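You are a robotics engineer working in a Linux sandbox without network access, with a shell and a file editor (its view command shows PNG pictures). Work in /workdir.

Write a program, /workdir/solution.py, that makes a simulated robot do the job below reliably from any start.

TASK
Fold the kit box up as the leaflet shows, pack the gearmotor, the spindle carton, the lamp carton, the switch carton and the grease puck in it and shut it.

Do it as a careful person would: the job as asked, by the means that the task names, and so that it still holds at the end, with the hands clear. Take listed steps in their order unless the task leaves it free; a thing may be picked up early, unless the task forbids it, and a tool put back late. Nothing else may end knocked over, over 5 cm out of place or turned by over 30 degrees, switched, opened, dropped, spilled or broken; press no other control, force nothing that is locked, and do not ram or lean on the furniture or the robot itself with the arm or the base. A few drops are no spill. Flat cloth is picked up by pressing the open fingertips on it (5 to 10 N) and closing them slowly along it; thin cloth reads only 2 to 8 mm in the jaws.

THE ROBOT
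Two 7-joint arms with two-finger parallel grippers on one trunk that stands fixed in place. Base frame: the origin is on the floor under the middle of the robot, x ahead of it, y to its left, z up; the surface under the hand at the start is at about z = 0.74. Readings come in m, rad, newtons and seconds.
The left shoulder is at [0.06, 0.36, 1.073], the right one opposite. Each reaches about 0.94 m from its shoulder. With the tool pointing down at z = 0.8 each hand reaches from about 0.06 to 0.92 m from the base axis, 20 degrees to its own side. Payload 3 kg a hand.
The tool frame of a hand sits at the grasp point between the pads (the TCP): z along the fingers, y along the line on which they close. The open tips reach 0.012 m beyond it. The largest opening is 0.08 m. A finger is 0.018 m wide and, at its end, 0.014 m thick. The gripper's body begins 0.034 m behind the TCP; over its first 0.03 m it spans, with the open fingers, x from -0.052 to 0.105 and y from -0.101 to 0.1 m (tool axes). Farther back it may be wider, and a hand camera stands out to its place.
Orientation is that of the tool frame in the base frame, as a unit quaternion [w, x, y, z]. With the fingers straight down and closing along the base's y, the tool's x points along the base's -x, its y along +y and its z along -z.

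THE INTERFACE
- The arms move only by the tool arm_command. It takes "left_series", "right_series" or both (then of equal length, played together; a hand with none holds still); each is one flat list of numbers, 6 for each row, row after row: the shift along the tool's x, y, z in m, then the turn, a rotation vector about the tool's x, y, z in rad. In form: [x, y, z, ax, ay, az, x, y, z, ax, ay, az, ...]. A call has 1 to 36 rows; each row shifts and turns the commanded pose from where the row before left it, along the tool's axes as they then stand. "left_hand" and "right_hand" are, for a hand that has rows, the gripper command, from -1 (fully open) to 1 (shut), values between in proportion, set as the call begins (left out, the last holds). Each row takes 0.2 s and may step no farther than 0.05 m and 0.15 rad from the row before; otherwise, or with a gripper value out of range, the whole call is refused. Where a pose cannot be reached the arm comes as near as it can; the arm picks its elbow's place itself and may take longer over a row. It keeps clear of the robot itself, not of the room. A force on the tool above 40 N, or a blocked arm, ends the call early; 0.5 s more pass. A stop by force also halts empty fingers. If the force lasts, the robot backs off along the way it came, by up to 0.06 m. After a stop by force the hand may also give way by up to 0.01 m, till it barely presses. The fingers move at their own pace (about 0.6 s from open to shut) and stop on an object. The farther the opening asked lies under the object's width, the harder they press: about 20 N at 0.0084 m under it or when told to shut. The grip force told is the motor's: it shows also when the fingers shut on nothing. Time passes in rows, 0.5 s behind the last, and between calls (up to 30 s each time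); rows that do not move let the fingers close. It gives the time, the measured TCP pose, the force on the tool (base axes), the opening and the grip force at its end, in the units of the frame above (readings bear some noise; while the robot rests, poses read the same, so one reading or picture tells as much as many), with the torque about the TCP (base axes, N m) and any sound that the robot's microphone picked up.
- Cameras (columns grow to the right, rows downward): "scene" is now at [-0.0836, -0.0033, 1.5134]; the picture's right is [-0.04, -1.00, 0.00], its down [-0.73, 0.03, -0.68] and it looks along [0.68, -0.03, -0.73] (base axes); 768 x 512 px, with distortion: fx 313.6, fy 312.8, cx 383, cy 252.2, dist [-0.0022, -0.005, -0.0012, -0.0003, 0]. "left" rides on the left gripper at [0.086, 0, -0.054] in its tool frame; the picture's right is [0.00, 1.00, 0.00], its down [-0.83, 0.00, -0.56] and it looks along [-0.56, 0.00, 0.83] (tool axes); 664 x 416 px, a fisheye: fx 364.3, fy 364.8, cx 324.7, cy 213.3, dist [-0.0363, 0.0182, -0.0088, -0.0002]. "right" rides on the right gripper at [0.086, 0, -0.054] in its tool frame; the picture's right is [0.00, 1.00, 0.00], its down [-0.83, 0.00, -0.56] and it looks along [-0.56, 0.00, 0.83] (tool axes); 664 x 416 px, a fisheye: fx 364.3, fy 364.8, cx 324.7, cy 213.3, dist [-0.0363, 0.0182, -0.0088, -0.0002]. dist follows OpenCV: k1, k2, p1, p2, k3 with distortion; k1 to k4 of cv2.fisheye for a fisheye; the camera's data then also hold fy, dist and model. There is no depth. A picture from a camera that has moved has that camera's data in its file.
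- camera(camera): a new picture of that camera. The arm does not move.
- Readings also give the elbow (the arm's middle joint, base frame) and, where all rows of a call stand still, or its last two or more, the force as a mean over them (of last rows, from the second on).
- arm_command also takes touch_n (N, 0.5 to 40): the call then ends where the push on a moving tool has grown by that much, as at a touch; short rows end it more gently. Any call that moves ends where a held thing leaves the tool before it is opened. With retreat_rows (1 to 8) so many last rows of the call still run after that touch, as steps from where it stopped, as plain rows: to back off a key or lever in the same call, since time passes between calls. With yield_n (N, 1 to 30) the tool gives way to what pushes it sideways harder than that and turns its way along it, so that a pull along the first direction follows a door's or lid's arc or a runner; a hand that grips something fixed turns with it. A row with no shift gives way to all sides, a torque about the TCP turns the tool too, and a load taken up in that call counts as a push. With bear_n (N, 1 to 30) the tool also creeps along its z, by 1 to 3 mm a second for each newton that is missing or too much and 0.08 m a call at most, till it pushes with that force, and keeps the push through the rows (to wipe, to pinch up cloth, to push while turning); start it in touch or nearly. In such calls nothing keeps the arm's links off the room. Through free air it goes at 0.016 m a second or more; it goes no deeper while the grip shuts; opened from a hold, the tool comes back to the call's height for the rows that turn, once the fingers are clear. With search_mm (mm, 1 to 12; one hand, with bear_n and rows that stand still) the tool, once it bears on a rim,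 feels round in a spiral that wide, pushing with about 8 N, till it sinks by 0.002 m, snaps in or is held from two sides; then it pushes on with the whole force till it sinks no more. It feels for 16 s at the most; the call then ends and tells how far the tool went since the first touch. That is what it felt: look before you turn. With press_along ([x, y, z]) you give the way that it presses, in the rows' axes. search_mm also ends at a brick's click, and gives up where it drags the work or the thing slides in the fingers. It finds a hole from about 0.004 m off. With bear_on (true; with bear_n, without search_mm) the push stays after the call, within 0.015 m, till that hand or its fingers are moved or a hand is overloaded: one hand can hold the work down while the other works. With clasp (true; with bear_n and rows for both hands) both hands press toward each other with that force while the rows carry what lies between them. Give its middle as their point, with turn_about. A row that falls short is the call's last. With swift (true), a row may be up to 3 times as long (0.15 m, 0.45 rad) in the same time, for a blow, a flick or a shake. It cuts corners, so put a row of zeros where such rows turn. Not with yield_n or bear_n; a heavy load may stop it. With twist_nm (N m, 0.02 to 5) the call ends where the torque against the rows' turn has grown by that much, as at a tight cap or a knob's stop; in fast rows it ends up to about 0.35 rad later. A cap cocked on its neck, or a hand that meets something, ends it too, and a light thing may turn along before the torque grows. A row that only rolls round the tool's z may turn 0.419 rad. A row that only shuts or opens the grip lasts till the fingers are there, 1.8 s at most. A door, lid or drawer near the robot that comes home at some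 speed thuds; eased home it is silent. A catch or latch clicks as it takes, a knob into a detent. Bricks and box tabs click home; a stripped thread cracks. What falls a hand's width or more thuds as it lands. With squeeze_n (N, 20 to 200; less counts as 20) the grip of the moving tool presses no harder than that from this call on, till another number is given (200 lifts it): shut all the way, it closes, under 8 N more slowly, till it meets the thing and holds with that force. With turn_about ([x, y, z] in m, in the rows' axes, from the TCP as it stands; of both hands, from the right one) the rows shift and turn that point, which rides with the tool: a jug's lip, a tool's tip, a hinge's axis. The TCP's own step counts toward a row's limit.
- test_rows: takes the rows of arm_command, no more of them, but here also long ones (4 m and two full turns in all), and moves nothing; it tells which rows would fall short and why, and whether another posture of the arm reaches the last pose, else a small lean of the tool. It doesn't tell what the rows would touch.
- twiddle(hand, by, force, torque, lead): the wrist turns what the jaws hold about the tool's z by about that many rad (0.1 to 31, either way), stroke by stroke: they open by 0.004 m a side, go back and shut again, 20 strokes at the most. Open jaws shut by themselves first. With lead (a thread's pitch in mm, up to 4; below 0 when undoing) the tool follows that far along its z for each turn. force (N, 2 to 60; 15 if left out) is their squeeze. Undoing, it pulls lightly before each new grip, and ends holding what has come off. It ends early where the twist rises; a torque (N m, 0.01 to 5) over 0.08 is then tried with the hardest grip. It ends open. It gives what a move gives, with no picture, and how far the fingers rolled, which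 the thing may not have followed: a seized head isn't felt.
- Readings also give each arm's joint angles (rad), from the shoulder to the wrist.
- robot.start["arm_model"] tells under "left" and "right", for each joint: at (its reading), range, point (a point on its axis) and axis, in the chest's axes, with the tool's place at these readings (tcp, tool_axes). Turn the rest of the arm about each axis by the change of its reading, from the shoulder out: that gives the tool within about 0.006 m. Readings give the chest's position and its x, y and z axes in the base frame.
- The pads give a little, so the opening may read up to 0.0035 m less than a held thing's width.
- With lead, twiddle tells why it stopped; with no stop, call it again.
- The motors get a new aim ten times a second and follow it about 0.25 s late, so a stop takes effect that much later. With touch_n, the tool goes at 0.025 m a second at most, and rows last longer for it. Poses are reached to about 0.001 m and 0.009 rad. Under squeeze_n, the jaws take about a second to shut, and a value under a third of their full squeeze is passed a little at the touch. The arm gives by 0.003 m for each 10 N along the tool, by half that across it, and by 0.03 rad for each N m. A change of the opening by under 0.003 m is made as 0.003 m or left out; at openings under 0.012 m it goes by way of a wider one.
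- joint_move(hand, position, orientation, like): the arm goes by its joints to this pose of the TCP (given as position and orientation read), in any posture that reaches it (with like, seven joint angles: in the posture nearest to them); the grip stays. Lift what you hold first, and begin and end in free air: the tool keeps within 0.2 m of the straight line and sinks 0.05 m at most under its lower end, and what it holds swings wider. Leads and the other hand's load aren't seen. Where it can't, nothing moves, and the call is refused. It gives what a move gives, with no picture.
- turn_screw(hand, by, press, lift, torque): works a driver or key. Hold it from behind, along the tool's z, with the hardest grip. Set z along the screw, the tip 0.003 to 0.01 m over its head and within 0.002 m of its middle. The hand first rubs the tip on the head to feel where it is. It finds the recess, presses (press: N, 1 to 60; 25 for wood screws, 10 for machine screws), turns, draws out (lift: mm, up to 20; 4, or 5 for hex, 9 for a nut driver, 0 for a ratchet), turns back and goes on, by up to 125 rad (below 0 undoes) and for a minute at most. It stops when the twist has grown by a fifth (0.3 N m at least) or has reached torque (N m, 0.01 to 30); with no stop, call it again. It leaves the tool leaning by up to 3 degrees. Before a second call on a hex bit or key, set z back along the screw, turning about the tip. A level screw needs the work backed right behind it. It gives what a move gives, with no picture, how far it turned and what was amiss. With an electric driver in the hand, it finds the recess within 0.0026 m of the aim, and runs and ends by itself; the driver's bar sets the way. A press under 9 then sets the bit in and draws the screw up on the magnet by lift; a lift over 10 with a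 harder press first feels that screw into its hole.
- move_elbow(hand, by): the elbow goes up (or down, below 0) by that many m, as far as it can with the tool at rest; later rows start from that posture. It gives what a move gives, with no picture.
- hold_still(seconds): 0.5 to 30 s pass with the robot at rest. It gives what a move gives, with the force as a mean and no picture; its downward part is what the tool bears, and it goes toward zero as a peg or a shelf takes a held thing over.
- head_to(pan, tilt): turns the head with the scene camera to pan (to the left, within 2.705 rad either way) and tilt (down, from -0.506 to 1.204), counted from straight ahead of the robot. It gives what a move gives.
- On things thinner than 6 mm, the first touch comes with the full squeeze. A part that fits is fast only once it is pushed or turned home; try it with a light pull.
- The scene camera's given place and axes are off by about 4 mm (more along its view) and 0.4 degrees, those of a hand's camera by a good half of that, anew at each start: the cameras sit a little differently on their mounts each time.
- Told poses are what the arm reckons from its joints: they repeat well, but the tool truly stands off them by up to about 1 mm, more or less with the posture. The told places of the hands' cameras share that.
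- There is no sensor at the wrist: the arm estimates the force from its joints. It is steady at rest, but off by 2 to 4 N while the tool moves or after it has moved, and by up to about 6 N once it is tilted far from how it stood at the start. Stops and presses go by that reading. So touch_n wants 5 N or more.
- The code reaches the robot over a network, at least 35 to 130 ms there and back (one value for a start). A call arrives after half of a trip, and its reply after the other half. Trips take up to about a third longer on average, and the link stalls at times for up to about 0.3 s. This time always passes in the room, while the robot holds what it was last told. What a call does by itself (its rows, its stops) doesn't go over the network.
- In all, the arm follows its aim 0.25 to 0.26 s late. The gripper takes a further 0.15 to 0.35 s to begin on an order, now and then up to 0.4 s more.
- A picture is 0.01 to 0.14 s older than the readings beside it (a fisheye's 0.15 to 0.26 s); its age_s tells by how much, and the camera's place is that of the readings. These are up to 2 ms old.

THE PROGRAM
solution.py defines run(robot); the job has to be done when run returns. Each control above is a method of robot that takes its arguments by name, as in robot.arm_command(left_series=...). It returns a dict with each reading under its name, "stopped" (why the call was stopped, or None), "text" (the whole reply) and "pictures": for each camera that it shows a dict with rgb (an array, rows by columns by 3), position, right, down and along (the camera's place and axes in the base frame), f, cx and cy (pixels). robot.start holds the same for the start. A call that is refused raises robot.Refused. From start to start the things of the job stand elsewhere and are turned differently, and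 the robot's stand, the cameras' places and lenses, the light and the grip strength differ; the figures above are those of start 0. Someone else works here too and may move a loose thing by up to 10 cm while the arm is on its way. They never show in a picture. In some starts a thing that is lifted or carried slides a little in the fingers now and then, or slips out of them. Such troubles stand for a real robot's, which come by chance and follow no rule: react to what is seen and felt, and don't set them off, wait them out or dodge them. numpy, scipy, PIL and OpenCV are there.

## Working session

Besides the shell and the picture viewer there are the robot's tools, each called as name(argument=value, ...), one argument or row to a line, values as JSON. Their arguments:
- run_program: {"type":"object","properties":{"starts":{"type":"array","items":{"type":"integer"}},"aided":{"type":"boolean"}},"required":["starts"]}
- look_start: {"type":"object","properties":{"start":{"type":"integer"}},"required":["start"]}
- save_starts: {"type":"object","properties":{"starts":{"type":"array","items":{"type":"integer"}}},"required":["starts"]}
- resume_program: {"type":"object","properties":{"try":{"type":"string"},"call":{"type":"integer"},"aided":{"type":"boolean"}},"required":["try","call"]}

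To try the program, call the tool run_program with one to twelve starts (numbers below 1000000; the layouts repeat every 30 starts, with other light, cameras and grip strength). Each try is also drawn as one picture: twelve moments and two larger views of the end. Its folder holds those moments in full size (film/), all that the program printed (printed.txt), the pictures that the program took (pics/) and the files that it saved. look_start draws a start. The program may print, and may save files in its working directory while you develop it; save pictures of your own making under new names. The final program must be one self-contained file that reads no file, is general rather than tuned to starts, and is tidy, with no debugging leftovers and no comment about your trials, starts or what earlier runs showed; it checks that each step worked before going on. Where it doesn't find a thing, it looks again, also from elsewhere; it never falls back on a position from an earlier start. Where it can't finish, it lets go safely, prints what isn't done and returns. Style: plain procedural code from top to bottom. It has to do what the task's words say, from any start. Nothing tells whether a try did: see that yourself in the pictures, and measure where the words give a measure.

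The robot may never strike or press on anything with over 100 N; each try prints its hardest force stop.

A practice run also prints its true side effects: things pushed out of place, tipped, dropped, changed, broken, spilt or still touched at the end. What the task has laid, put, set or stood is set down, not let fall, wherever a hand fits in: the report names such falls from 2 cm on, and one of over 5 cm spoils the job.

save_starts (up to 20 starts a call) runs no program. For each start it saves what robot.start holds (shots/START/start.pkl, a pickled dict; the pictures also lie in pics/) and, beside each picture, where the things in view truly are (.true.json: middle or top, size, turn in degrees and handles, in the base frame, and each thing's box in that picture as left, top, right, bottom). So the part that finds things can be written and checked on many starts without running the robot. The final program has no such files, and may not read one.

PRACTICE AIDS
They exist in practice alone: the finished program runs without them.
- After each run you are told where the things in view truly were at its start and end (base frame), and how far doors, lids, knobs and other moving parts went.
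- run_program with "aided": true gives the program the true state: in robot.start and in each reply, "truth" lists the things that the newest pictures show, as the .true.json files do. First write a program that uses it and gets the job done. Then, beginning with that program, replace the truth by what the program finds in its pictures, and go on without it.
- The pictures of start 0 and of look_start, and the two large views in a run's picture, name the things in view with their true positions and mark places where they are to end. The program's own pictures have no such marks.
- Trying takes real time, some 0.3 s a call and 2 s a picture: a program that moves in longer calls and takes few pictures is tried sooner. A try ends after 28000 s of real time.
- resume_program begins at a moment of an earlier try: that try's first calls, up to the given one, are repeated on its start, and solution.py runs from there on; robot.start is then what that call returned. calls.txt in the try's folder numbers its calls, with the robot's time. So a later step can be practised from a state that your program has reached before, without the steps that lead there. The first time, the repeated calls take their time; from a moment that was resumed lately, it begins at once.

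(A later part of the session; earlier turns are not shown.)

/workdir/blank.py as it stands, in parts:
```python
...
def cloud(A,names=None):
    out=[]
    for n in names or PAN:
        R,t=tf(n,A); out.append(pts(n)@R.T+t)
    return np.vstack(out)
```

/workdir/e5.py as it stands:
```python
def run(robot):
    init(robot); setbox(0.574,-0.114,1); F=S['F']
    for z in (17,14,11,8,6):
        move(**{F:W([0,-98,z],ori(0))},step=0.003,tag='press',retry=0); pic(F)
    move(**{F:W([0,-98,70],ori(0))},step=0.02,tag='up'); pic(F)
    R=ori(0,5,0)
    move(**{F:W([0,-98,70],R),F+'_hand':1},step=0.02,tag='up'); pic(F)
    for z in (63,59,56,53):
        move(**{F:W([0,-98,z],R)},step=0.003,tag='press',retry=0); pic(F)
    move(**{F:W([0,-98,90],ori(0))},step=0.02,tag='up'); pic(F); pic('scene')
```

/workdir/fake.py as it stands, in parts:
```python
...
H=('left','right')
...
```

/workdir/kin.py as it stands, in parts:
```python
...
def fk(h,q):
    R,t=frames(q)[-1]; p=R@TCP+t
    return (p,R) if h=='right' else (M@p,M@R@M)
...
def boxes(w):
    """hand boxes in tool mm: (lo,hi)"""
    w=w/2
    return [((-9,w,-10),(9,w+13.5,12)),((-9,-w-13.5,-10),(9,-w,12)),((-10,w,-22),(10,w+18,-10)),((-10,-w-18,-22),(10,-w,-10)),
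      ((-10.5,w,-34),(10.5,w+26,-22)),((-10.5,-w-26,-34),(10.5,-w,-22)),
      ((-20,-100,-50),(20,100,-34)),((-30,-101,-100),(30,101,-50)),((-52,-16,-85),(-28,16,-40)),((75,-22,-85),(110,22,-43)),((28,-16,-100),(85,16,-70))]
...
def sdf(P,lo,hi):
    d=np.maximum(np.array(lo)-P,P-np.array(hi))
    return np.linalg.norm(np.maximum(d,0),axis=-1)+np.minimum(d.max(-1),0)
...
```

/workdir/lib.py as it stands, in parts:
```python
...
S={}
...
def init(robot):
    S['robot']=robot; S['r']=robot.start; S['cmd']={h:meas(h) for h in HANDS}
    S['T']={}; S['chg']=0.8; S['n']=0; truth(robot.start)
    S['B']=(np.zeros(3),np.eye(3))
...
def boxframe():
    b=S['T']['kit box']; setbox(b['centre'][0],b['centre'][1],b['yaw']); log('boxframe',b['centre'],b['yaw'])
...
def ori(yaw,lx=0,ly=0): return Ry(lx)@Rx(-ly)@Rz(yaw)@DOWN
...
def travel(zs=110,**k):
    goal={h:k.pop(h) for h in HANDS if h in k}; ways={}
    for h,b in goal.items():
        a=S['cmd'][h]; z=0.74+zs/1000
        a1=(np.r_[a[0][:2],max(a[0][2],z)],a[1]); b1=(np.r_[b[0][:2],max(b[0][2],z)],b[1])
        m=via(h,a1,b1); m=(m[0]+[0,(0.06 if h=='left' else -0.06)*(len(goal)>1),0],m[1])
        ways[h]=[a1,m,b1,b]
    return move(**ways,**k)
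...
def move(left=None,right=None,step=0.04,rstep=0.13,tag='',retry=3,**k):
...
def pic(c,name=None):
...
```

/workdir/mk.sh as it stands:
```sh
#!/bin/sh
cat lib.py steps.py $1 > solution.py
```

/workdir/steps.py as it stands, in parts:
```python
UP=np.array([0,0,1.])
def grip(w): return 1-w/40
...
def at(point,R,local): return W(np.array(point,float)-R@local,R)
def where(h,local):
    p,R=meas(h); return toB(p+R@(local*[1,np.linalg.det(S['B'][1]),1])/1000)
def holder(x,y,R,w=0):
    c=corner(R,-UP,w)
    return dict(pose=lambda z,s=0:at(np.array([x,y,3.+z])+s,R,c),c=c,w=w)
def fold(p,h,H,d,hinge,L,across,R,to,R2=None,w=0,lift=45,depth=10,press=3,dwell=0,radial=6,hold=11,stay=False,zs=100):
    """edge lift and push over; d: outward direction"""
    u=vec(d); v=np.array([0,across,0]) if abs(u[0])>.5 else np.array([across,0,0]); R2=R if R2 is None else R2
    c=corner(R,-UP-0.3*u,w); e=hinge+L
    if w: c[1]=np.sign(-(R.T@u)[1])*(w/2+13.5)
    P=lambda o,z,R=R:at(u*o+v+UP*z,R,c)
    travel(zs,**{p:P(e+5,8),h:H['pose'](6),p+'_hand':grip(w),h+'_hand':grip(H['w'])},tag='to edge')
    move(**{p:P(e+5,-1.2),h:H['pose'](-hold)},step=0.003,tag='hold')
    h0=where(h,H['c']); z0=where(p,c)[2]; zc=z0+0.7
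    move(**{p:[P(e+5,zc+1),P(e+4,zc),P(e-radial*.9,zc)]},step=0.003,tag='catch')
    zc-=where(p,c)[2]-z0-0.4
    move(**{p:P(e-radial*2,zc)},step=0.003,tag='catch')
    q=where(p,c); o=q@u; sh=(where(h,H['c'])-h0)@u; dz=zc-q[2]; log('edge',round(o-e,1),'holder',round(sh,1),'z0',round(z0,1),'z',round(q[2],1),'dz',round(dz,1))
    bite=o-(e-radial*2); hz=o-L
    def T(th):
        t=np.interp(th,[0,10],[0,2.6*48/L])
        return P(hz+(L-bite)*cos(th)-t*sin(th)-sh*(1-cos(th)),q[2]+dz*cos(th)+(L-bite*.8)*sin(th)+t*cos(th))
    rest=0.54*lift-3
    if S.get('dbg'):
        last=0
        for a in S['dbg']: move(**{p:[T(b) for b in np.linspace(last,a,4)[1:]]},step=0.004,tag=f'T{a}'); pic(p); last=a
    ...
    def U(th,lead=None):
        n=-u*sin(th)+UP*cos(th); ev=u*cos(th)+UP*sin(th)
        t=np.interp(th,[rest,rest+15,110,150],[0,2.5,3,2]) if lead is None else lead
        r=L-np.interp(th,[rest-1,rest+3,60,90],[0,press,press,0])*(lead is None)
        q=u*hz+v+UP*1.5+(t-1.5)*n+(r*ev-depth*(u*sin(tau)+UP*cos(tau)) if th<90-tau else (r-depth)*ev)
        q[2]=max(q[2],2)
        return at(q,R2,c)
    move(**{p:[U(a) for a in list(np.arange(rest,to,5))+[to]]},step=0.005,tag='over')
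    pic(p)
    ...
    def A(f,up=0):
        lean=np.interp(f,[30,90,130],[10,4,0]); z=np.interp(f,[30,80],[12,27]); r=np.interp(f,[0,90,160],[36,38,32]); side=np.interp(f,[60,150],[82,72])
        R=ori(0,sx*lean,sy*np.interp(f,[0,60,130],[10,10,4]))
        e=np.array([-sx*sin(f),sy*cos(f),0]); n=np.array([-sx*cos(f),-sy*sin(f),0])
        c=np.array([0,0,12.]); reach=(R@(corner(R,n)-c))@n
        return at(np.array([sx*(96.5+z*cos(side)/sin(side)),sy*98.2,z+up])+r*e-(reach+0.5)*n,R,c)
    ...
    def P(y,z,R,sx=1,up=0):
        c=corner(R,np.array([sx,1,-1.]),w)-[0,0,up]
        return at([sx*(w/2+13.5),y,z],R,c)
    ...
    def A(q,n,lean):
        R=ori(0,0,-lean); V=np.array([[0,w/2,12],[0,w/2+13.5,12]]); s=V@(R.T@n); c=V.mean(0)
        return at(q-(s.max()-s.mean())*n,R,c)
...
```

```bash
cd /workdir
cat kin.py; cat fake.py; cat blank.py; tail -8 runs/043_start4/calls.txt | tr '\n' ';'
```

```text
import numpy as np
from scipy.spatial.transform import Rotation as Rot
PT=np.array([[0,0,0],[0,0,0],[0,0,.316],[.0825,0,.316],[0,0,.7],[0,0,.7],[-.088,0,.807]])
AX=np.array([[0,0,1.],[0,1,0],[0,0,1],[0,1,0],[0,0,1],[0,1,0],[0,0,1]])
TCP=np.array([-.088,0,.907]); SH=np.array([.06,-.36,1.073])
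LO=np.array([-2.862,-1.728,-2.862,.105,-2.862,-.576,-3.648]); HI=np.array([2.862,1.728,2.862,3.037,2.862,3.124,2.077])
M=np.diag([1.,-1,1])
def rot(a,q):
    c,s=np.cos(q),np.sin(q)
    return np.array([[c,-s,0],[s,c,0],[0,0,1]]) if a[2] else np.array([[c,0,s],[0,1,0],[-s,0,c]])
def frames(q):
    R=np.eye(3); t=SH.copy(); F=[]
    for i in range(7):
        r=rot(AX[i],q[i]); t=t+R@(PT[i]-r@PT[i]); R=R@r; F.append((R,t))
    return F
def fk(h,q):
    R,t=frames(q)[-1]; p=R@TCP+t
    return (p,R) if h=='right' else (M@p,M@R@M)
def jac(q):
    F=frames(q); R,t=F[-1]; p=R@TCP+t; J=np.zeros((6,7))
    for i,(r,tt) in enumerate(F):
        a=r@AX[i]; d=p-(r@PT[i]+tt); J[:3,i]=[a[1]*d[2]-a[2]*d[1],a[2]*d[0]-a[0]*d[2],a[0]*d[1]-a[1]*d[0]]; J[3:,i]=a
    return p,R,J
def ik(h,q,p,R,q0=None,k=0.0,Wt=np.ones(7)):
    if h=='left': p,R=M@p,M@R@M
    q=np.array(q,float)
    for it in range(25):
        pp,RR,J=jac(q); e=np.r_[p-pp,Rot.from_matrix(R@RR.T).as_rotvec()]
        if it>0 and np.linalg.norm(e)<2e-4: break
        Ji=J.T@np.linalg.inv(J@J.T+1e-4*np.eye(6))
        dq=Ji@e
        if it==0 and q0 is not None: dq+=(np.eye(7)-Ji@J)@(k*Wt*(q0-q))
        q=np.clip(q+dq*min(1,.3/(abs(dq).max()+1e-9)),LO,HI)
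    return q,np.linalg.norm(e[:3])+.1*np.linalg.norm(e[3:])
def seg(l,a,b,r,n): return [(l,np.array(a)+(np.array(b)-np.array(a))*t,r) for t in np.linspace(0,1,n)]
ARM=seg(0,[0,0,-.33],[0,0,-.05],.065,5)+seg(1,[0,-.06,0],[0,.06,0],.06,3)+seg(2,[0,0,.1],[0,0,.26],.06,4)+seg(3,[.0825,-.06,.316],[.0825,.06,.316],.056,4)\
 +seg(4,[0,0,.40],[0,0,.49],.056,3)+seg(4,[0,.05,.52],[0,.085,.58],.036,3)+seg(4,[0,.095,.6],[0,.1,.66],.03,3)+seg(4,[0,.05,.7],[0,.085,.7],.046,2)\
 +seg(5,[0,0,.7],[0,.03,.7],.046,2)+seg(5,[-.088,0,.665],[-.088,0,.72],.046,3)+seg(5,[-.044,0,.7],[-.044,0,.7],.045,1)+seg(6,[-.088,0,.76],[-.088,0,.79],.044,2)
def spheres(h,q):
    F=frames(q); C=np.array([F[l][0]@c+F[l][1] for l,c,r in ARM])
    return (C if h=='right' else C@M),np.array([a[2] for a in ARM])
def boxes(w):
    """hand boxes in tool mm: (lo,hi)"""
    w=w/2
    return [((-9,w,-10),(9,w+13.5,12)),((-9,-w-13.5,-10),(9,-w,12)),((-10,w,-22),(10,w+18,-10)),((-10,-w-18,-22),(10,-w,-10)),
      ((-10.5,w,-34),(10.5,w+26,-22)),((-10.5,-w-26,-34),(10.5,-w,-22)),
      ((-20,-100,-50),(20,100,-34)),((-30,-101,-100),(30,101,-50)),((-52,-16,-85),(-28,16,-40)),((75,-22,-85),(110,22,-43)),((28,-16,-100),(85,16,-70))]
def boxpts(lo,hi,d=12):
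    g=[np.linspace(a,b,int(np.ceil((b-a)/d))+1) for a,b in zip(lo,hi)]
    P=np.stack(np.meshgrid(*g,indexing='ij'),-1).reshape(-1,3)
    return P[((P==np.array(lo))|(P==np.array(hi))).sum(1)>=1]
_c={}
def handpts(w):
    w=round(w)
    if w not in _c: _c[w]=[boxpts(*b) for b in boxes(w)]
    return _c[w]
def sdf(P,lo,hi):
    d=np.maximum(np.array(lo)-P,P-np.array(hi))
    return np.linalg.norm(np.maximum(d,0),axis=-1)+np.minimum(d.max(-1),0)
def handsdf(pose,w,P):
    L=(P-pose[0])@pose[1]*1000
    return np.min([sdf(L,*b) for b in boxes(w)],0)
def clear(qs,ws):
    """arm-arm, hand-arm, hand-hand clearance in mm"""
    P={h:fk(h,qs[h]) for h in qs}; Sp={h:spheres(h,qs[h]) for h in qs}
    (A,ra),(B,rb)=Sp['left'],Sp['right']
    aa=(np.linalg.norm(A[:,None]-B[None],axis=2)-ra[:,None]-rb[None]).min()*1000
    ha=min((handsdf(P['left'],ws['left'],B)-rb*1000).min(),(handsdf(P['right'],ws['right'],A)-ra*1000).min())
    hh=999
    if np.linalg.norm(P['left'][0]-P['right'][0])<0.4:
        X=np.vstack(handpts(ws['left']))/1000@P['left'][1].T+P['left'][0]
        hh=handsdf(P['right'],ws['right'],X).min()
    return aa,ha,hh
if __name__=='__main__':
    import json
    for l in open('runs/029_start4/joints.txt'):
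        n,tag,ql,qr,g,wl,wr=json.loads(l)
        if 'probe' in tag: print(n,tag,g,np.round(clear({'left':ql,'right':qr},{'left':80,'right':80})),np.round(fk('left',ql)[0],3))
"""dry run of solution.py: ideal tracking, reports clearances"""
import sys,json,pickle,os,numpy as np,importlib.util
from kin import *
H=('left','right')
class Refused(Exception): pass
class Fake:
    Refused=Refused
    def __init__(s,n,box=None,verbose=True):
        s.start=pickle.load(open(f'/workdir/shots/{n}/start.pkl','rb')); s.v=verbose
        s.truth=json.load(open(f'/workdir/shots/{n}/pics/000_scene.true.json'))['things']
        if box: s.truth[0]['centre'][:2]=box[:2]; s.truth[0]['yaw']=box[2]
        s.start['truth']=s.truth; s.t=0; s.n=0
        s.q={h:np.array(s.start[h+'_joint angles']) for h in H}; s.w={h:80. for h in H}
        s.cmd={h:fk(h,s.q[h]) for h in H}; s.out=[]; s.tag=lambda:''
        s.start.update(s.reply())
    def reply(s,text=''):
        r={'stopped':None,'text':text,'time':s.t,'truth':s.truth}
        for h in H:
            p,R=fk(h,s.q[h]); x=Rot.from_matrix(R).as_quat()
            r.update({h+'_position':p,h+'_orientation':np.r_[x[3],x[:3]],h+'_ft_force':np.zeros(3),h+'_wrist_torque':np.zeros(3),h+'_width':s.w[h]/1000,h+'_gripper_force':0,h+'_joint angles':s.q[h].tolist()})
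        return r
    def arm_command(s,left_series=None,right_series=None,left_hand=None,right_hand=None,swift=False,**k):
        ser={h:np.reshape(v,(-1,6)) for h,v in zip(H,(left_series,right_series)) if v is not None}
        for h,g in zip(H,(left_hand,right_hand)):
            if g is not None: assert h in ser and -1<=g<=1; s.w[h]=40*(1-g)
        n=len(next(iter(ser.values()))); assert 1<=n<=36; m=np.full(6,999.); err=0; f=3 if swift else 1
        for i in range(n):
            for h in ser:
                r=ser[h][i]; assert np.linalg.norm(r[:3])<=.05*f and np.linalg.norm(r[3:])<=.15*f,r
                p,R=s.cmd[h]; s.cmd[h]=p,R=(p+R@r[:3],R@Rot.from_rotvec(r[3:]).as_matrix())
                low=min((np.array([[x,y*(s.w[h]/2+13.5),12] for x in(-9,9) for y in(-1,1)])/1000@R.T+p)[:,2])
                s.q[h],e=ik(h,s.q[h],p+[0,0,max(0,.74-low)],R); err=max(err,e)
            if i%2==0 or i==n-1:
                body=[]
                for h in H:
                    p,R=fk(h,s.q[h]); body.append(((np.vstack(handpts(s.w[h])[6:])/1000@R.T+p)[:,2].min()-.74)*1000)
                lim=min(np.minimum(s.q[h]-LO,HI-s.q[h]).min() for h in H)
                m=np.minimum(m,np.r_[clear(s.q,s.w),min(body),lim*100,min(abs(s.q[h][5]) for h in H)*100])
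        s.t+=n*.2+.6; s.n+=1
        bad=m[0]<20 or m[1]<12 or m[2]<10 or m[3]<6 or m[4]<8 or err>1e-3
        s.out.append((s.n,s.tag(),m,err,bad))
        if s.v==2 or (s.v and bad): print(s.n,s.tag(),'aa %d ha %d hh %d tab %d lim %d q6 %d'%tuple(m),'err %.0f'%(err*1e3),'BAD' if bad else '',*([np.round(s.q[h],1) for h in H] if m[4]<8 or err>1e-3 else []))
        return s.reply()
    def camera(s,camera):
        s.n+=1; return {'pictures':{camera:{'rgb':np.zeros((4,4,3),np.uint8)}},'truth':s.truth}
    def hold_still(s,seconds): s.t+=seconds; s.n+=1; return s.reply()
def dry(n,box=None,v=1,f='/workdir/solution.py'):
    os.makedirs('/tmp/dry',exist_ok=True); os.chdir('/tmp/dry')
    sp=importlib.util.spec_from_file_location('sol',f); m=importlib.util.module_from_spec(sp); sp.loader.exec_module(m)
    R=Fake(n,box,v); R.tag=lambda:m.S.get('tag',''); m.S['dry']=True; m.run(R); return R
if __name__=='__main__':
    a=sys.argv[1:]; v=2 if '-v' in a else 1; a=[x for x in a if x!='-v']
    R=dry(int(a[0]),[float(x) for x in a[1:4]] if len(a)>1 else None,v); print('calls',R.n,'time',round(R.t))
import numpy as np, cv2
from scipy.spatial.transform import Rotation as Rot
def mir(p): return [(-x,y) for x,y in p]
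side=[(96.5,-98),(144.5,-98),(144.5,98),(96.5,98)]
fe=[(98.5,-98.2),(143,-98.2),(143,-137),(132,-157),(98.5,-157)]
be=[(98.5,98.2),(143,98.2),(143,133),(132,152.5),(98.5,152.5)]
wing=[(92,155),(110,161),(124,176),(132,199),(132,325),(125,336),(92,336)]
# name: parent, point on hinge, outward direction, outline
PAN={'base':(None,None,None,[(-96.5,-101.5),(96.5,-101.5),(96.5,101.5),(-96.5,101.5)]),
'S+':('base',(96.5,0),(1,0),side),'S-':('base',(-96.5,0),(-1,0),mir(side)),
'F+':('S+',(0,-98.2),(0,-1),fe),'F-':('S-',(0,-98.2),(0,-1),mir(fe)),'B+':('S+',(0,98.2),(0,1),be),'B-':('S-',(0,98.2),(0,1),mir(be)),
'front':('base',(0,-101.5),(0,-1),[(-96.5,-101.5),(96.5,-101.5),(96.5,-149.6),(-96.5,-149.6)]),
'top':('front',(0,-149.6),(0,-1),[(-92,-149.6),(92,-149.6),(92,-156.5),(-92,-156.5)]),
'inner':('top',(0,-156.5),(0,-1),[(-90,-156.5),(90,-156.5),(90,-203.7),(-90,-203.7)]),
'back':('base',(0,101.5),(0,1),[(-96.5,101.5),(96.5,101.5),(96.5,149.5),(-96.5,149.5)]),
'lid':('back',(0,149.5),(0,1),[(-92,149.5),(92,149.5),(92,342.5),(-92,342.5)]),
'W+':('lid',(92,0),(1,0),wing),'W-':('lid',(-92,0),(-1,0),mir(wing)),
'flap':('lid',(0,342.5),(0,1),[(-88,342.5),(88,342.5),(76,382.5),(-76,382.5)])}
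def tf(name,A):
    par,p,d,_=PAN[name]
    if par is None: return np.eye(3),np.zeros(3)
    R,t=tf(par,A); p=np.r_[p,1.5]; r=Rot.from_rotvec(np.cross(np.r_[d,0],[0,0,1])*np.radians(A.get(name,0))).as_matrix()
    return R@r,t+R@(p-r@p)
_p={}
def pts(name,d=6):
    if name not in _p:
        o=np.array(PAN[name][3],float); P=[]
        for a,b in zip(o,np.roll(o,-1,0)): P+=list(np.linspace(a,b,int(np.linalg.norm(b-a)/d)+2))
        lo,hi=o.min(0),o.max(0)
        P+=[(x,y) for x in np.arange(lo[0],hi[0],14) for y in np.arange(lo[1],hi[1],14) if cv2.pointPolygonTest(o.astype(np.float32),(x,y),False)>0]
        _p[name]=np.c_[P,np.full(len(P),1.5)]
    return _p[name]
def cloud(A,names=None):
    out=[]
    for n in names or PAN:
        R,t=tf(n,A); out.append(pts(n)@R.T+t)
    return np.vstack(out)
135 217.6 s camera;136 218.6 s arm_command;137 218.7 s camera;138 219.7 s arm_command;139 219.9 s camera;140 221.1 s arm_command;141 221.2 s camera;142 221.5 s camera;
```

```bash
cd /workdir; python3 - <<'E'
s=open('fake.py').read()
s=s.replace("m=np.full(6,999.)","m=np.full(7,999.); A=s.S.get('card'); X=None if not A else blank.cloud(A,[k for k in A if A[k]])/1000@s.S['B'][1].T+s.S['B'][0]")
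s=s.replace("min(abs(s.q[h][5]) for h in H)*100])","min(abs(s.q[h][5]) for h in H)*100,999 if X is None else min(sdf((X-fk(h,s.q[h])[0])@fk(h,s.q[h])[1]*1000,*b).min() for h in H for b in boxes(s.w[h])[4:])-1.5])")
s=s.replace("or err>1e-3\n        s.out","or err>1e-3 or m[6]<2\n        s.out").replace("q6 %d'%","q6 %d card %d'%").replace("from kin import *","from kin import *\nimport blank")
s=s.replace("R.tag=lambda","R.S=m.S; R.tag=lambda")
open('fake.py','w').write(s)
s=open('steps.py').read()
a=s.index("    travel(zs,**{p:P(e+5,8)"); b=s.index("    q=where(p,c); o=q@u")
s=s[:a]+"""    travel(zs,**{p:P(e+4,8),h:H['pose'](6),p+'_hand':grip(w),h+'_hand':grip(H['w'])},tag='to edge')
    move(**{p:P(e+4,-2.5),h:H['pose'](-hold)},step=0.003,tag='hold')
    h0=where(h,H['c']); z0=where(p,c)[2]; zc=z0-1.5
    move(**{p:P(e-radial*.9,zc)},step=0.003,tag='catch')
    zc-=max(0,where(p,c)[2]-z0-0.4)
    move(**{p:P(e-radial*2,zc)},step=0.003,tag='catch')
"""+s[b:]
s=s.replace("        return at(q,R2,c)\n","        return at(q,Rot.from_rotvec(np.cross(u,UP)*np.radians(np.interp(th,[140,175],[0,tau-4]))).as_matrix()@R2,c)\n")
s+="""
TRAY={'S+':90,'S-':90,'F+':90,'F-':90,'B+':90,'B-':90,'front':90,'top':90,'inner':90}
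def wings(y=255):
    F,L=S['F'],S['L']; S['card']=dict(TRAY)
    fold(L,F,holder(-59,y-15,ori(30,-18,-9)),0,92,40,y+15,ori(0,-3,15),180,ori(-20,14,15),dwell=2); boxframe(); S['card']['W+']=97
    fold(F,L,holder(42,y+18,ori(180,17,15)),180,92,40,y-18,ori(0,3,-13),180,ori(0,-14,-13),dwell=2); boxframe(); S['card']['W-']=97
def flap():
    F,L=S['F'],S['L']
    fold(L,F,holder(0,215,ori(0,0,-15)),90,342.5,40,0,ori(-90,12,-3),125,ori(-90,8,14)); boxframe()
"""
open('steps.py','w').write(s)
open('e5.py','w').write("""def run(robot):
    init(robot); pic('scene'); boxframe()
    wings()
    flap()
""")
E
./mk.sh e5.py; python3 fake.py 4 -v | tail -40
```

```text
2 to edge aa 59 ha 82 hh 45 tab 25 lim 39 q6 15 card 33 err 0 
3 hold aa 70 ha 82 hh 45 tab 16 lim 71 q6 13 card 28 err 0 
4 catch aa 62 ha 74 hh 36 tab 16 lim 71 q6 13 card 28 err 0 
5 catch aa 56 ha 68 hh 30 tab 16 lim 71 q6 13 card 28 err 0 
6 lift aa 52 ha 52 hh 22 tab 16 lim 71 q6 13 card 28 err 0 
8 ease aa 55 ha 56 hh 23 tab 15 lim 71 q6 13 card 28 err 0 
10 over aa 15 ha 41 hh 11 tab 16 lim 71 q6 13 card 28 err 0 BAD
14 back aa 23 ha 45 hh 13 tab 16 lim 71 q6 13 card 28 err 0 
15 let go aa 97 ha 70 hh 45 tab 16 lim 71 q6 13 card 28 err 0 
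17 to edge aa 50 ha 69 hh 41 tab 26 lim 79 q6 21 card 12 err 0 
18 hold aa 54 ha 105 hh 90 tab 17 lim 84 q6 27 card 8 err 0 
19 catch aa 46 ha 99 hh 80 tab 17 lim 85 q6 27 card 8 err 0 
20 catch aa 41 ha 95 hh 74 tab 17 lim 86 q6 29 card 8 err 0 
21 lift aa 27 ha 64 hh 61 tab 17 lim 87 q6 30 card 8 err 0 
23 ease aa 30 ha 70 hh 65 tab 17 lim 56 q6 1 card 8 err 0 
25 over aa 11 ha 49 hh 14 tab 17 lim 56 q6 0 card 8 err 0 BAD
29 back aa 14 ha 55 hh 15 tab 17 lim 65 q6 8 card 8 err 0 BAD
30 let go aa 66 ha 79 hh 69 tab 17 lim 66 q6 8 card 8 err 0 
32 to edge aa 68 ha 42 hh 26 tab 31 lim 70 q6 12 card 18 err 0 
33 hold aa 70 ha 42 hh 26 tab 22 lim 77 q6 41 card 9 err 0 
34 catch aa 63 ha 33 hh 17 tab 22 lim 78 q6 41 card 9 err 0 
35 catch aa 58 ha 27 hh 10 tab 22 lim 78 q6 41 card 9 err 0 
36 lift aa 53 ha 21 hh 0 tab 22 lim 78 q6 41 card 9 err 0 BAD
38 ease aa 55 ha 24 hh 2 tab 22 lim 69 q6 40 card 9 err 0 BAD
40 over aa 49 ha 12 hh -16 tab 22 lim 69 q6 40 card 9 err 0 BAD
42 back aa 56 ha 21 hh -12 tab 22 lim 67 q6 41 card 9 err 0 BAD
43 let go aa 88 ha 61 hh 23 tab 22 lim 67 q6 41 card 9 err 0 
calls 44 time 80
```

```bash
cd /workdir; cat opt.py; cat o1.py; cat tab.py | head -30; python3 tab.py | cut -c1-200
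```

```text
import numpy as np,os,sys
os.makedirs('/tmp/dry',exist_ok=True); sys.path.insert(0,'/workdir'); os.chdir('/tmp/dry')
from kin import *
import blank
exec(open('/workdir/lib.py').read()); exec(open('/workdir/steps.py').read())
Q0=np.array([0.2,0.2,0.1,2.1,0,0.8,0.3])
def solve(h,P,q=None):
    if q is None:
        q=Q0.copy(); a=fk(h,q); m=via(h,a,P)
        for t in (blend(a,m,.5),m,blend(m,P,.5)): q,e=ik(h,q,*t)
    return ik(h,q,*P)
def score(seq,ws,places,v=False):
    """seq: function -> list of ({hand:pose},angles); returns worst margins"""
    m=np.full(6,999.)
    for i,pl in enumerate(places):
        setbox(*pl); q={h:None for h in HANDS}
        for poses,A in seq():
            e=0
            for h in HANDS: q[h],ee=solve(h,poses[h],q[h]); e=max(e,ee)
            aa=spheres('left',q['left']),spheres('right',q['right'])
            if i==0:
                c=clear(q,ws); X=S['B'][0]+blank.cloud(A)@S['B'][1].T/1000; pb=999; tab=999
                for h in HANDS:
                    Lc=(X-poses[h][0])@poses[h][1]*1000; pb=min(pb,min(sdf(Lc,*b).min() for b in boxes(ws[h])[6:])-1.5)
                    tab=min(tab,((np.vstack(handpts(ws[h])[6:])/1000@poses[h][1].T+poses[h][0])[:,2].min()-.74)*1000)
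            else:
                (A_,ra),(B_,rb)=aa; c=((np.linalg.norm(A_[:,None]-B_[None],axis=2)-ra[:,None]-rb[None]).min()*1000,999,999); pb=tab=999
            lim=min(np.minimum(q[h]-LO,HI-q[h]).min() for h in HANDS)*100-e*1e4*(e>1e-3)
            m=np.minimum(m,np.r_[c,pb,tab,lim])
    return m
NEED=np.array([40,25,18,8,12,20.])
def search(f,x0,sig,lo,hi,n=300,pen=lambda x:0):
    rng=np.random.default_rng(0); x=np.array(x0,float); val=lambda m,x:np.minimum(m-NEED,6).min()+0.05*np.minimum(m-NEED,10).sum()-pen(x)
    m=f(x); b=val(m,x)
    for i in range(n):
        y=np.clip(x+np.array(sig)*rng.normal(size=len(x))*(rng.random(len(x))<.5)*(1-.8*i/n),lo,hi); mm=f(y); vv=val(mm,y)
        if vv>b: x,b,m=y,vv,mm
    print(np.round(x),'aa ha hh panel table lim',np.round(m)); return x
PL=[(0.55,-0.11,0),(0.46,-0.11,0),(0.64,-0.11,0)]
exec(open('/workdir/opt.py').read())
def mk(far,yawp0,yawh0):
    d=0 if far else 180; u=vec(d); p,h=('right','left') if far else ('left','right'); sg=-1 if far else 1
    def f(x):
        hx,dy,hyaw,hlx,hly,ly,lx2,pyaw=x
        def seq():
            H=holder(-hx*u[0],-sg*dy/2,ori(yawh0+hyaw,-u[0]*hlx,-sg*hly)); out=[]
            for th in (0,55,100,141):
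                R=ori(yawp0+pyaw*(th>60),u[0]*(-3 if th<60 else lx2),sg*ly); c=corner(R,-UP-.3*u); r=44 if th<60 else 38
                A={'S+':th} if far else {'S+':78,'S-':th}
                out.append(({p:at(u*(96.5+r*cos(th))+[0,sg*dy/2,r*sin(th)+1],R,c),h:H['pose'](0)},A))
            return out
        return score(seq,{'left':0,'right':0},PL)
    return f
pen=lambda x:0.05*x[1]+0.05*x[5]+0.03*abs(x[7])+0.02*x[0]
for far,a,b in eval(sys.argv[1]):
    print(far,a,b,end=' ')
    search(mk(far,a,b),[50,45,0,12,15,15,10,0],[8,8,15,4,4,4,5,8],[20,0,-60,-15,0,0,-5,-25],[70,70,60,30,25,20,25,25],260,pen)
import json,glob,pickle,numpy as np
for s in range(30):
    T={}
    for c in ('scene','left','right'):
        try:
            for t in json.load(open(f'shots/{s}/pics/000_{c}.true.json'))['things']: T[t['name']]=t
        except Exception as e: print(e)
    b=T.get('kit box')
    d=pickle.load(open(f'shots/{s}/start.pkl','rb'))
    print(s,'box',b['centre'],b['size'],b['yaw'],T.get('kit box inside',{}).get('size'), 'leaf',T.get('leaflet',{}).get('centre'),T.get('leaflet',{}).get('size'),T.get('leaflet',{}).get('yaw'),d['chest position'])
    print('    ',' | '.join(f"{n[:4]} {T[n]['centre'][:2]} {T[n]['size']} {T[n]['yaw']}" for n in ('gearmotor','spindle carton','lamp carton','switch carton','grease puck') if n in T))
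    print('    other', [n for n in T if not n.startswith('kit box') and n not in ('gearmotor','spindle carton','lamp carton','switch carton','grease puck','leaflet')])
0 box [0.569, -0.083, 0.741] [0.193, 0.203, 0.003] -26.0 [0.166, 0.166] leaf None None None [0.0001, -0.0001, 1.073]
     gear [0.513, 0.371] [0.066, 0.05, 0.033] 122.0 | spin [0.825, -0.374] [0.054, 0.054, 0.034] -79.0 | lamp [0.492, -0.538] [0.068, 0.032, 0.032] -132.0 | swit [0.437, -0.423] [0.054, 0.034, 0.022] 
    other []
1 box [0.57, 0.065, 0.741] [0.193, 0.203, 0.003] 155.0 [0.166, 0.166] leaf [0.857, -0.091, 0.873] [0.42, 0.193, 0.265] -97.0 [0.0001, -0.0, 1.073]
     gear [0.682, 0.39] [0.066, 0.05, 0.033] 165.0 | spin [0.436, -0.456] [0.054, 0.054, 0.034] 104.0 | lamp [0.637, -0.529] [0.068, 0.032, 0.032] -74.0 | swit [0.665, -0.318] [0.054, 0.034, 0.022] -1
    other []
2 box [0.596, 0.163, 0.741] [0.193, 0.203, 0.003] 165.0 [0.166, 0.166] leaf None None None [0.0001, -0.0001, 1.0731]
     gear [0.781, 0.442] [0.066, 0.05, 0.033] 65.0 | spin [0.659, -0.345] [0.054, 0.054, 0.034] 154.0 | lamp [0.752, -0.276] [0.068, 0.032, 0.032] 41.0 | swit [0.527, -0.392] [0.054, 0.034, 0.022] -16
    other []
3 box [0.565, -0.038, 0.741] [0.193, 0.203, 0.003] -26.0 [0.166, 0.166] leaf None None None [0.0001, -0.0, 1.0728]
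     gear [0.664, 0.382] [0.066, 0.05, 0.033] 64.0 | spin [0.631, -0.359] [0.054, 0.054, 0.034] -130.0 | lamp [0.622, -0.486] [0.068, 0.032, 0.032] -170.0 | swit [0.49, -0.403] [0.054, 0.034, 0.022] -
    other []
4 box [0.568, -0.111, 0.741] [0.193, 0.203, 0.003] 3.0 [0.166, 0.166] leaf None None None [0.0001, -0.0001, 1.0729]
     gear [0.458, 0.394] [0.066, 0.05, 0.033] -148.0 | spin [0.526, -0.386] [0.054, 0.054, 0.034] -97.0 | lamp [0.575, -0.473] [0.068, 0.032, 0.032] -122.0 | swit [0.801, -0.406] [0.054, 0.034, 0.022]
    other []
5 box [0.682, -0.032, 0.741] [0.193, 0.203, 0.003] 16.0 [0.166, 0.166] leaf None None None [0.0, -0.0001, 1.0731]
     gear [0.684, 0.517] [0.066, 0.05, 0.033] -162.0 | spin [0.633, -0.418] [0.054, 0.054, 0.034] 41.0 | lamp [0.892, -0.376] [0.068, 0.032, 0.032] 3.0 | swit [0.881, -0.207] [0.054, 0.034, 0.022] 156
    other []
6 box [0.5, -0.148, 0.741] [0.193, 0.203, 0.003] 14.0 [0.166, 0.166] leaf [0.785, -0.204, 0.873] [0.42, 0.193, 0.265] -96.0 [-0.0001, 0.0002, 1.073]
     gear [0.454, 0.359] [0.066, 0.05, 0.033] -20.0 | spin [0.338, -0.429] [0.054, 0.054, 0.034] -20.0 | lamp [0.443, -0.455] [0.068, 0.032, 0.032] 1.0 | swit [0.65, -0.511] [0.054, 0.034, 0.022] 99.0
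    other []
7 box [0.646, -0.087, 0.742] [0.193, 0.203, 0.003] 23.0 [0.166, 0.166] leaf None None None [0.0, 0.0001, 1.0731]
     gear [0.751, 0.361] [0.066, 0.05, 0.033] -119.0 | spin [0.477, -0.292] [0.054, 0.054, 0.034] 12.0 | lamp [0.55, -0.409] [0.068, 0.032, 0.032] -39.0 | swit [0.73, -0.361] [0.054, 0.034, 0.022] -10
    other []
8 box [0.558, -0.183, 0.741] [0.193, 0.203, 0.003] -6.0 [0.166, 0.166] leaf None None None [0.0002, -0.0001, 1.0729]
     gear [0.589, 0.426] [0.066, 0.05, 0.033] 13.0 | spin [0.732, -0.545] [0.054, 0.054, 0.034] -160.0 | lamp [0.604, -0.491] [0.068, 0.032, 0.032] -150.0 | swit [0.856, -0.456] [0.054, 0.034, 0.022] 
    other []
9 box [0.631, 0.027, 0.741] [0.193, 0.203, 0.003] -13.0 [0.166, 0.166] leaf None None None [-0.0001, -0.0, 1.0732]
     gear [0.516, 0.28] [0.066, 0.05, 0.033] 52.0 | spin [0.48, -0.311] [0.054, 0.054, 0.034] -129.0 | lamp [0.814, -0.309] [0.068, 0.032, 0.032] -85.0 | swit [0.587, -0.251] [0.054, 0.034, 0.022] -97
    other []
10 box [0.565, -0.005, 0.741] [0.193, 0.203, 0.003] 42.0 [0.166, 0.166] leaf None None None [0.0001, 0.0, 1.0729]
     gear [0.667, 0.472] [0.066, 0.05, 0.033] 174.0 | spin [0.484, -0.301] [0.054, 0.054, 0.034] -146.0 | lamp [0.56, -0.418] [0.068, 0.032, 0.032] -168.0 | swit [0.733, -0.444] [0.054, 0.034, 0.022] 
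    other []
11 box [0.689, -0.069, 0.741] [0.193, 0.203, 0.003] 19.0 [0.166, 0.166] leaf None None None [-0.0, -0.0001, 1.0731]
     gear [0.546, 0.35] [0.066, 0.05, 0.033] -126.0 | spin [0.535, -0.38] [0.054, 0.054, 0.034] 107.0 | lamp [0.792, -0.429] [0.068, 0.032, 0.032] 109.0 | swit [0.71, -0.348] [0.054, 0.034, 0.022] 22.
    other []
12 box [0.676, 0.009, 0.741] [0.193, 0.203, 0.003] -1.0 [0.166, 0.166] leaf None None None [0.0001, 0.0001, 1.073]
     gear [0.598, 0.456] [0.066, 0.05, 0.033] -113.0 | spin [0.894, -0.302] [0.054, 0.054, 0.034] -16.0 | lamp [0.626, -0.419] [0.068, 0.032, 0.032] -158.0 | swit [0.529, -0.249] [0.054, 0.034, 0.022]
    other []
13 box [0.666, -0.117, 0.741] [0.193, 0.203, 0.003] 24.0 [0.166, 0.166] leaf None None None [-0.0001, -0.0, 1.073]
     gear [0.585, 0.346] [0.066, 0.05, 0.033] 139.0 | spin [0.653, -0.45] [0.054, 0.054, 0.034] 177.0 | lamp [0.702, -0.516] [0.068, 0.032, 0.032] 179.0 | swit [0.542, -0.385] [0.054, 0.034, 0.022] 11
    other []
14 box [0.645, -0.025, 0.741] [0.193, 0.203, 0.003] 52.0 [0.166, 0.166] leaf None None None [0.0001, -0.0002, 1.0731]
     gear [0.484, 0.382] [0.066, 0.05, 0.033] -39.0 | spin [0.532, -0.357] [0.054, 0.054, 0.034] 135.0 | lamp [0.578, -0.263] [0.068, 0.032, 0.032] 164.0 | swit [0.686, -0.427] [0.054, 0.034, 0.022] -
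    other []
15 box [0.619, 0.003, 0.741] [0.193, 0.203, 0.003] -24.0 [0.166, 0.166] leaf None None None [0.0, -0.0, 1.0729]
     gear [0.468, 0.226] [0.066, 0.05, 0.033] -160.0 | spin [0.885, -0.2] [0.054, 0.054, 0.034] -65.0 | lamp [0.643, -0.308] [0.068, 0.032, 0.032] 16.0 | swit [0.555, -0.421] [0.054, 0.034, 0.022] -81
    other []
16 box [0.472, -0.198, 0.741] [0.193, 0.203, 0.003] 13.0 [0.166, 0.166] leaf None None None [-0.0, -0.0001, 1.0731]
     gear [0.663, 0.149] [0.066, 0.05, 0.033] 42.0 | spin [0.419, -0.515] [0.054, 0.054, 0.034] 141.0 | lamp [0.357, -0.423] [0.068, 0.032, 0.032] 109.0 | swit [0.6, -0.58] [0.054, 0.034, 0.022] 94.0 
    other []
17 box [0.735, -0.054, 0.741] [0.193, 0.203, 0.003] 2.0 [0.166, 0.166] leaf None None None [-0.0001, -0.0, 1.0731]
     gear [0.568, 0.33] [0.066, 0.05, 0.033] 177.0 | spin [0.547, -0.19] [0.054, 0.054, 0.034] -165.0 | lamp [0.637, -0.341] [0.068, 0.032, 0.032] 68.0 | swit [0.789, -0.361] [0.054, 0.034, 0.022] 143
    other []
18 box [0.641, -0.073, 0.741] [0.193, 0.203, 0.003] 12.0 [0.166, 0.166] leaf None None None [0.0001, 0.0, 1.073]
     gear [0.655, 0.422] [0.066, 0.05, 0.033] -25.0 | spin [0.581, -0.417] [0.054, 0.054, 0.034] -36.0 | lamp [0.936, -0.29] [0.068, 0.032, 0.032] -91.0 | swit [0.839, -0.357] [0.054, 0.034, 0.022] 13
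    other []
19 box [0.557, -0.003, 0.741] [0.193, 0.203, 0.003] -24.0 [0.166, 0.166] leaf None None None [0.0001, -0.0001, 1.0731]
     gear [0.457, 0.377] [0.066, 0.05, 0.033] -105.0 | spin [0.45, -0.373] [0.054, 0.054, 0.034] -55.0 | lamp [0.627, -0.324] [0.068, 0.032, 0.032] 37.0 | swit [0.453, -0.256] [0.054, 0.034, 0.022] -1
    other []
20 box [0.493, -0.102, 0.741] [0.193, 0.203, 0.003] 10.0 [0.166, 0.166] leaf None None None [0.0, 0.0, 1.0729]
     gear [0.466, 0.393] [0.066, 0.05, 0.033] 37.0 | spin [0.717, -0.513] [0.054, 0.054, 0.034] 175.0 | lamp [0.402, -0.385] [0.068, 0.032, 0.032] -45.0 | swit [0.7, -0.306] [0.054, 0.034, 0.022] -112
    other []
21 box [0.58, 0.054, 0.741] [0.193, 0.203, 0.003] -22.0 [0.166, 0.166] leaf None None None [0.0, -0.0002, 1.0729]
     gear [0.463, 0.318] [0.066, 0.05, 0.033] -94.0 | spin [0.493, -0.187] [0.054, 0.054, 0.034] -93.0 | lamp [0.517, -0.283] [0.068, 0.032, 0.032] -141.0 | swit [0.611, -0.326] [0.054, 0.034, 0.022] 
    other []
22 box [0.662, -0.103, 0.741] [0.193, 0.203, 0.003] 7.0 [0.166, 0.166] leaf None None None [-0.0001, -0.0, 1.073]
     gear [0.651, 0.501] [0.066, 0.05, 0.033] -75.0 | spin [0.478, -0.25] [0.054, 0.054, 0.034] 168.0 | lamp [0.819, -0.354] [0.068, 0.032, 0.032] -165.0 | swit [0.708, -0.413] [0.054, 0.034, 0.022] 7
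    other []
23 box [0.6, -0.057, 0.741] [0.193, 0.203, 0.003] -9.0 [0.166, 0.166] leaf None None None [-0.0, -0.0, 1.073]
     gear [0.423, 0.182] [0.066, 0.05, 0.033] 96.0 | spin [0.478, -0.347] [0.054, 0.054, 0.034] 82.0 | lamp [0.595, -0.347] [0.068, 0.032, 0.032] 78.0 | swit [0.559, -0.427] [0.054, 0.034, 0.022] -10.
    other []
24 box [0.528, -0.038, 0.741] [0.193, 0.203, 0.003] 15.0 [0.166, 0.166] leaf None None None [0.0001, -0.0002, 1.073]
     gear [0.399, 0.391] [0.066, 0.05, 0.033] -67.0 | spin [0.581, -0.391] [0.054, 0.054, 0.034] 77.0 | lamp [0.425, -0.29] [0.068, 0.032, 0.032] 136.0 | swit [0.446, -0.423] [0.054, 0.034, 0.022] 41.
    other []
25 box [0.693, 0.053, 0.741] [0.193, 0.203, 0.003] 180.0 [0.166, 0.166] leaf None None None [-0.0, 0.0, 1.0728]
     gear [0.468, 0.292] [0.066, 0.05, 0.033] -91.0 | spin [0.449, -0.322] [0.054, 0.054, 0.034] 46.0 | lamp [0.559, -0.359] [0.068, 0.032, 0.032] 97.0 | swit [0.454, -0.501] [0.054, 0.034, 0.022] -12
    other []
26 box [0.505, -0.073, 0.741] [0.193, 0.203, 0.003] 11.0 [0.166, 0.166] leaf None None None [0.0, -0.0001, 1.0729]
     gear [0.406, 0.353] [0.066, 0.05, 0.033] -148.0 | spin [0.352, -0.31] [0.054, 0.054, 0.034] -11.0 | lamp [0.451, -0.342] [0.068, 0.032, 0.032] -112.0 | swit [0.393, -0.444] [0.054, 0.034, 0.022] 
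    other []
27 box [0.613, -0.106, 0.741] [0.193, 0.203, 0.003] -4.0 [0.166, 0.166] leaf [0.886, 0.094, 0.873] [0.42, 0.193, 0.265] -88.0 [0.0001, 0.0001, 1.073]
     gear [0.456, 0.437] [0.066, 0.05, 0.033] 84.0 | spin [0.712, -0.495] [0.054, 0.054, 0.034] -154.0 | lamp [0.426, -0.272] [0.068, 0.032, 0.032] 98.0 | swit [0.585, -0.404] [0.054, 0.034, 0.022] 15
    other []
28 box [0.58, 0.03, 0.741] [0.193, 0.203, 0.003] 24.0 [0.166, 0.166] leaf None None None [0.0001, -0.0001, 1.0729]
     gear [0.631, 0.572] [0.066, 0.05, 0.033] 158.0 | spin [0.601, -0.291] [0.054, 0.054, 0.034] -104.0 | lamp [0.734, -0.274] [0.068, 0.032, 0.032] 124.0 | swit [0.497, -0.436] [0.054, 0.034, 0.022] 
    other []
29 box [0.512, -0.147, 0.741] [0.193, 0.203, 0.003] -18.0 [0.166, 0.166] leaf None None None [-0.0, -0.0001, 1.073]
     gear [0.425, 0.28] [0.066, 0.05, 0.033] 83.0 | spin [0.555, -0.59] [0.054, 0.054, 0.034] 141.0 | lamp [0.417, -0.402] [0.068, 0.032, 0.032] -89.0 | swit [0.573, -0.462] [0.054, 0.034, 0.022] -117
    other []
```

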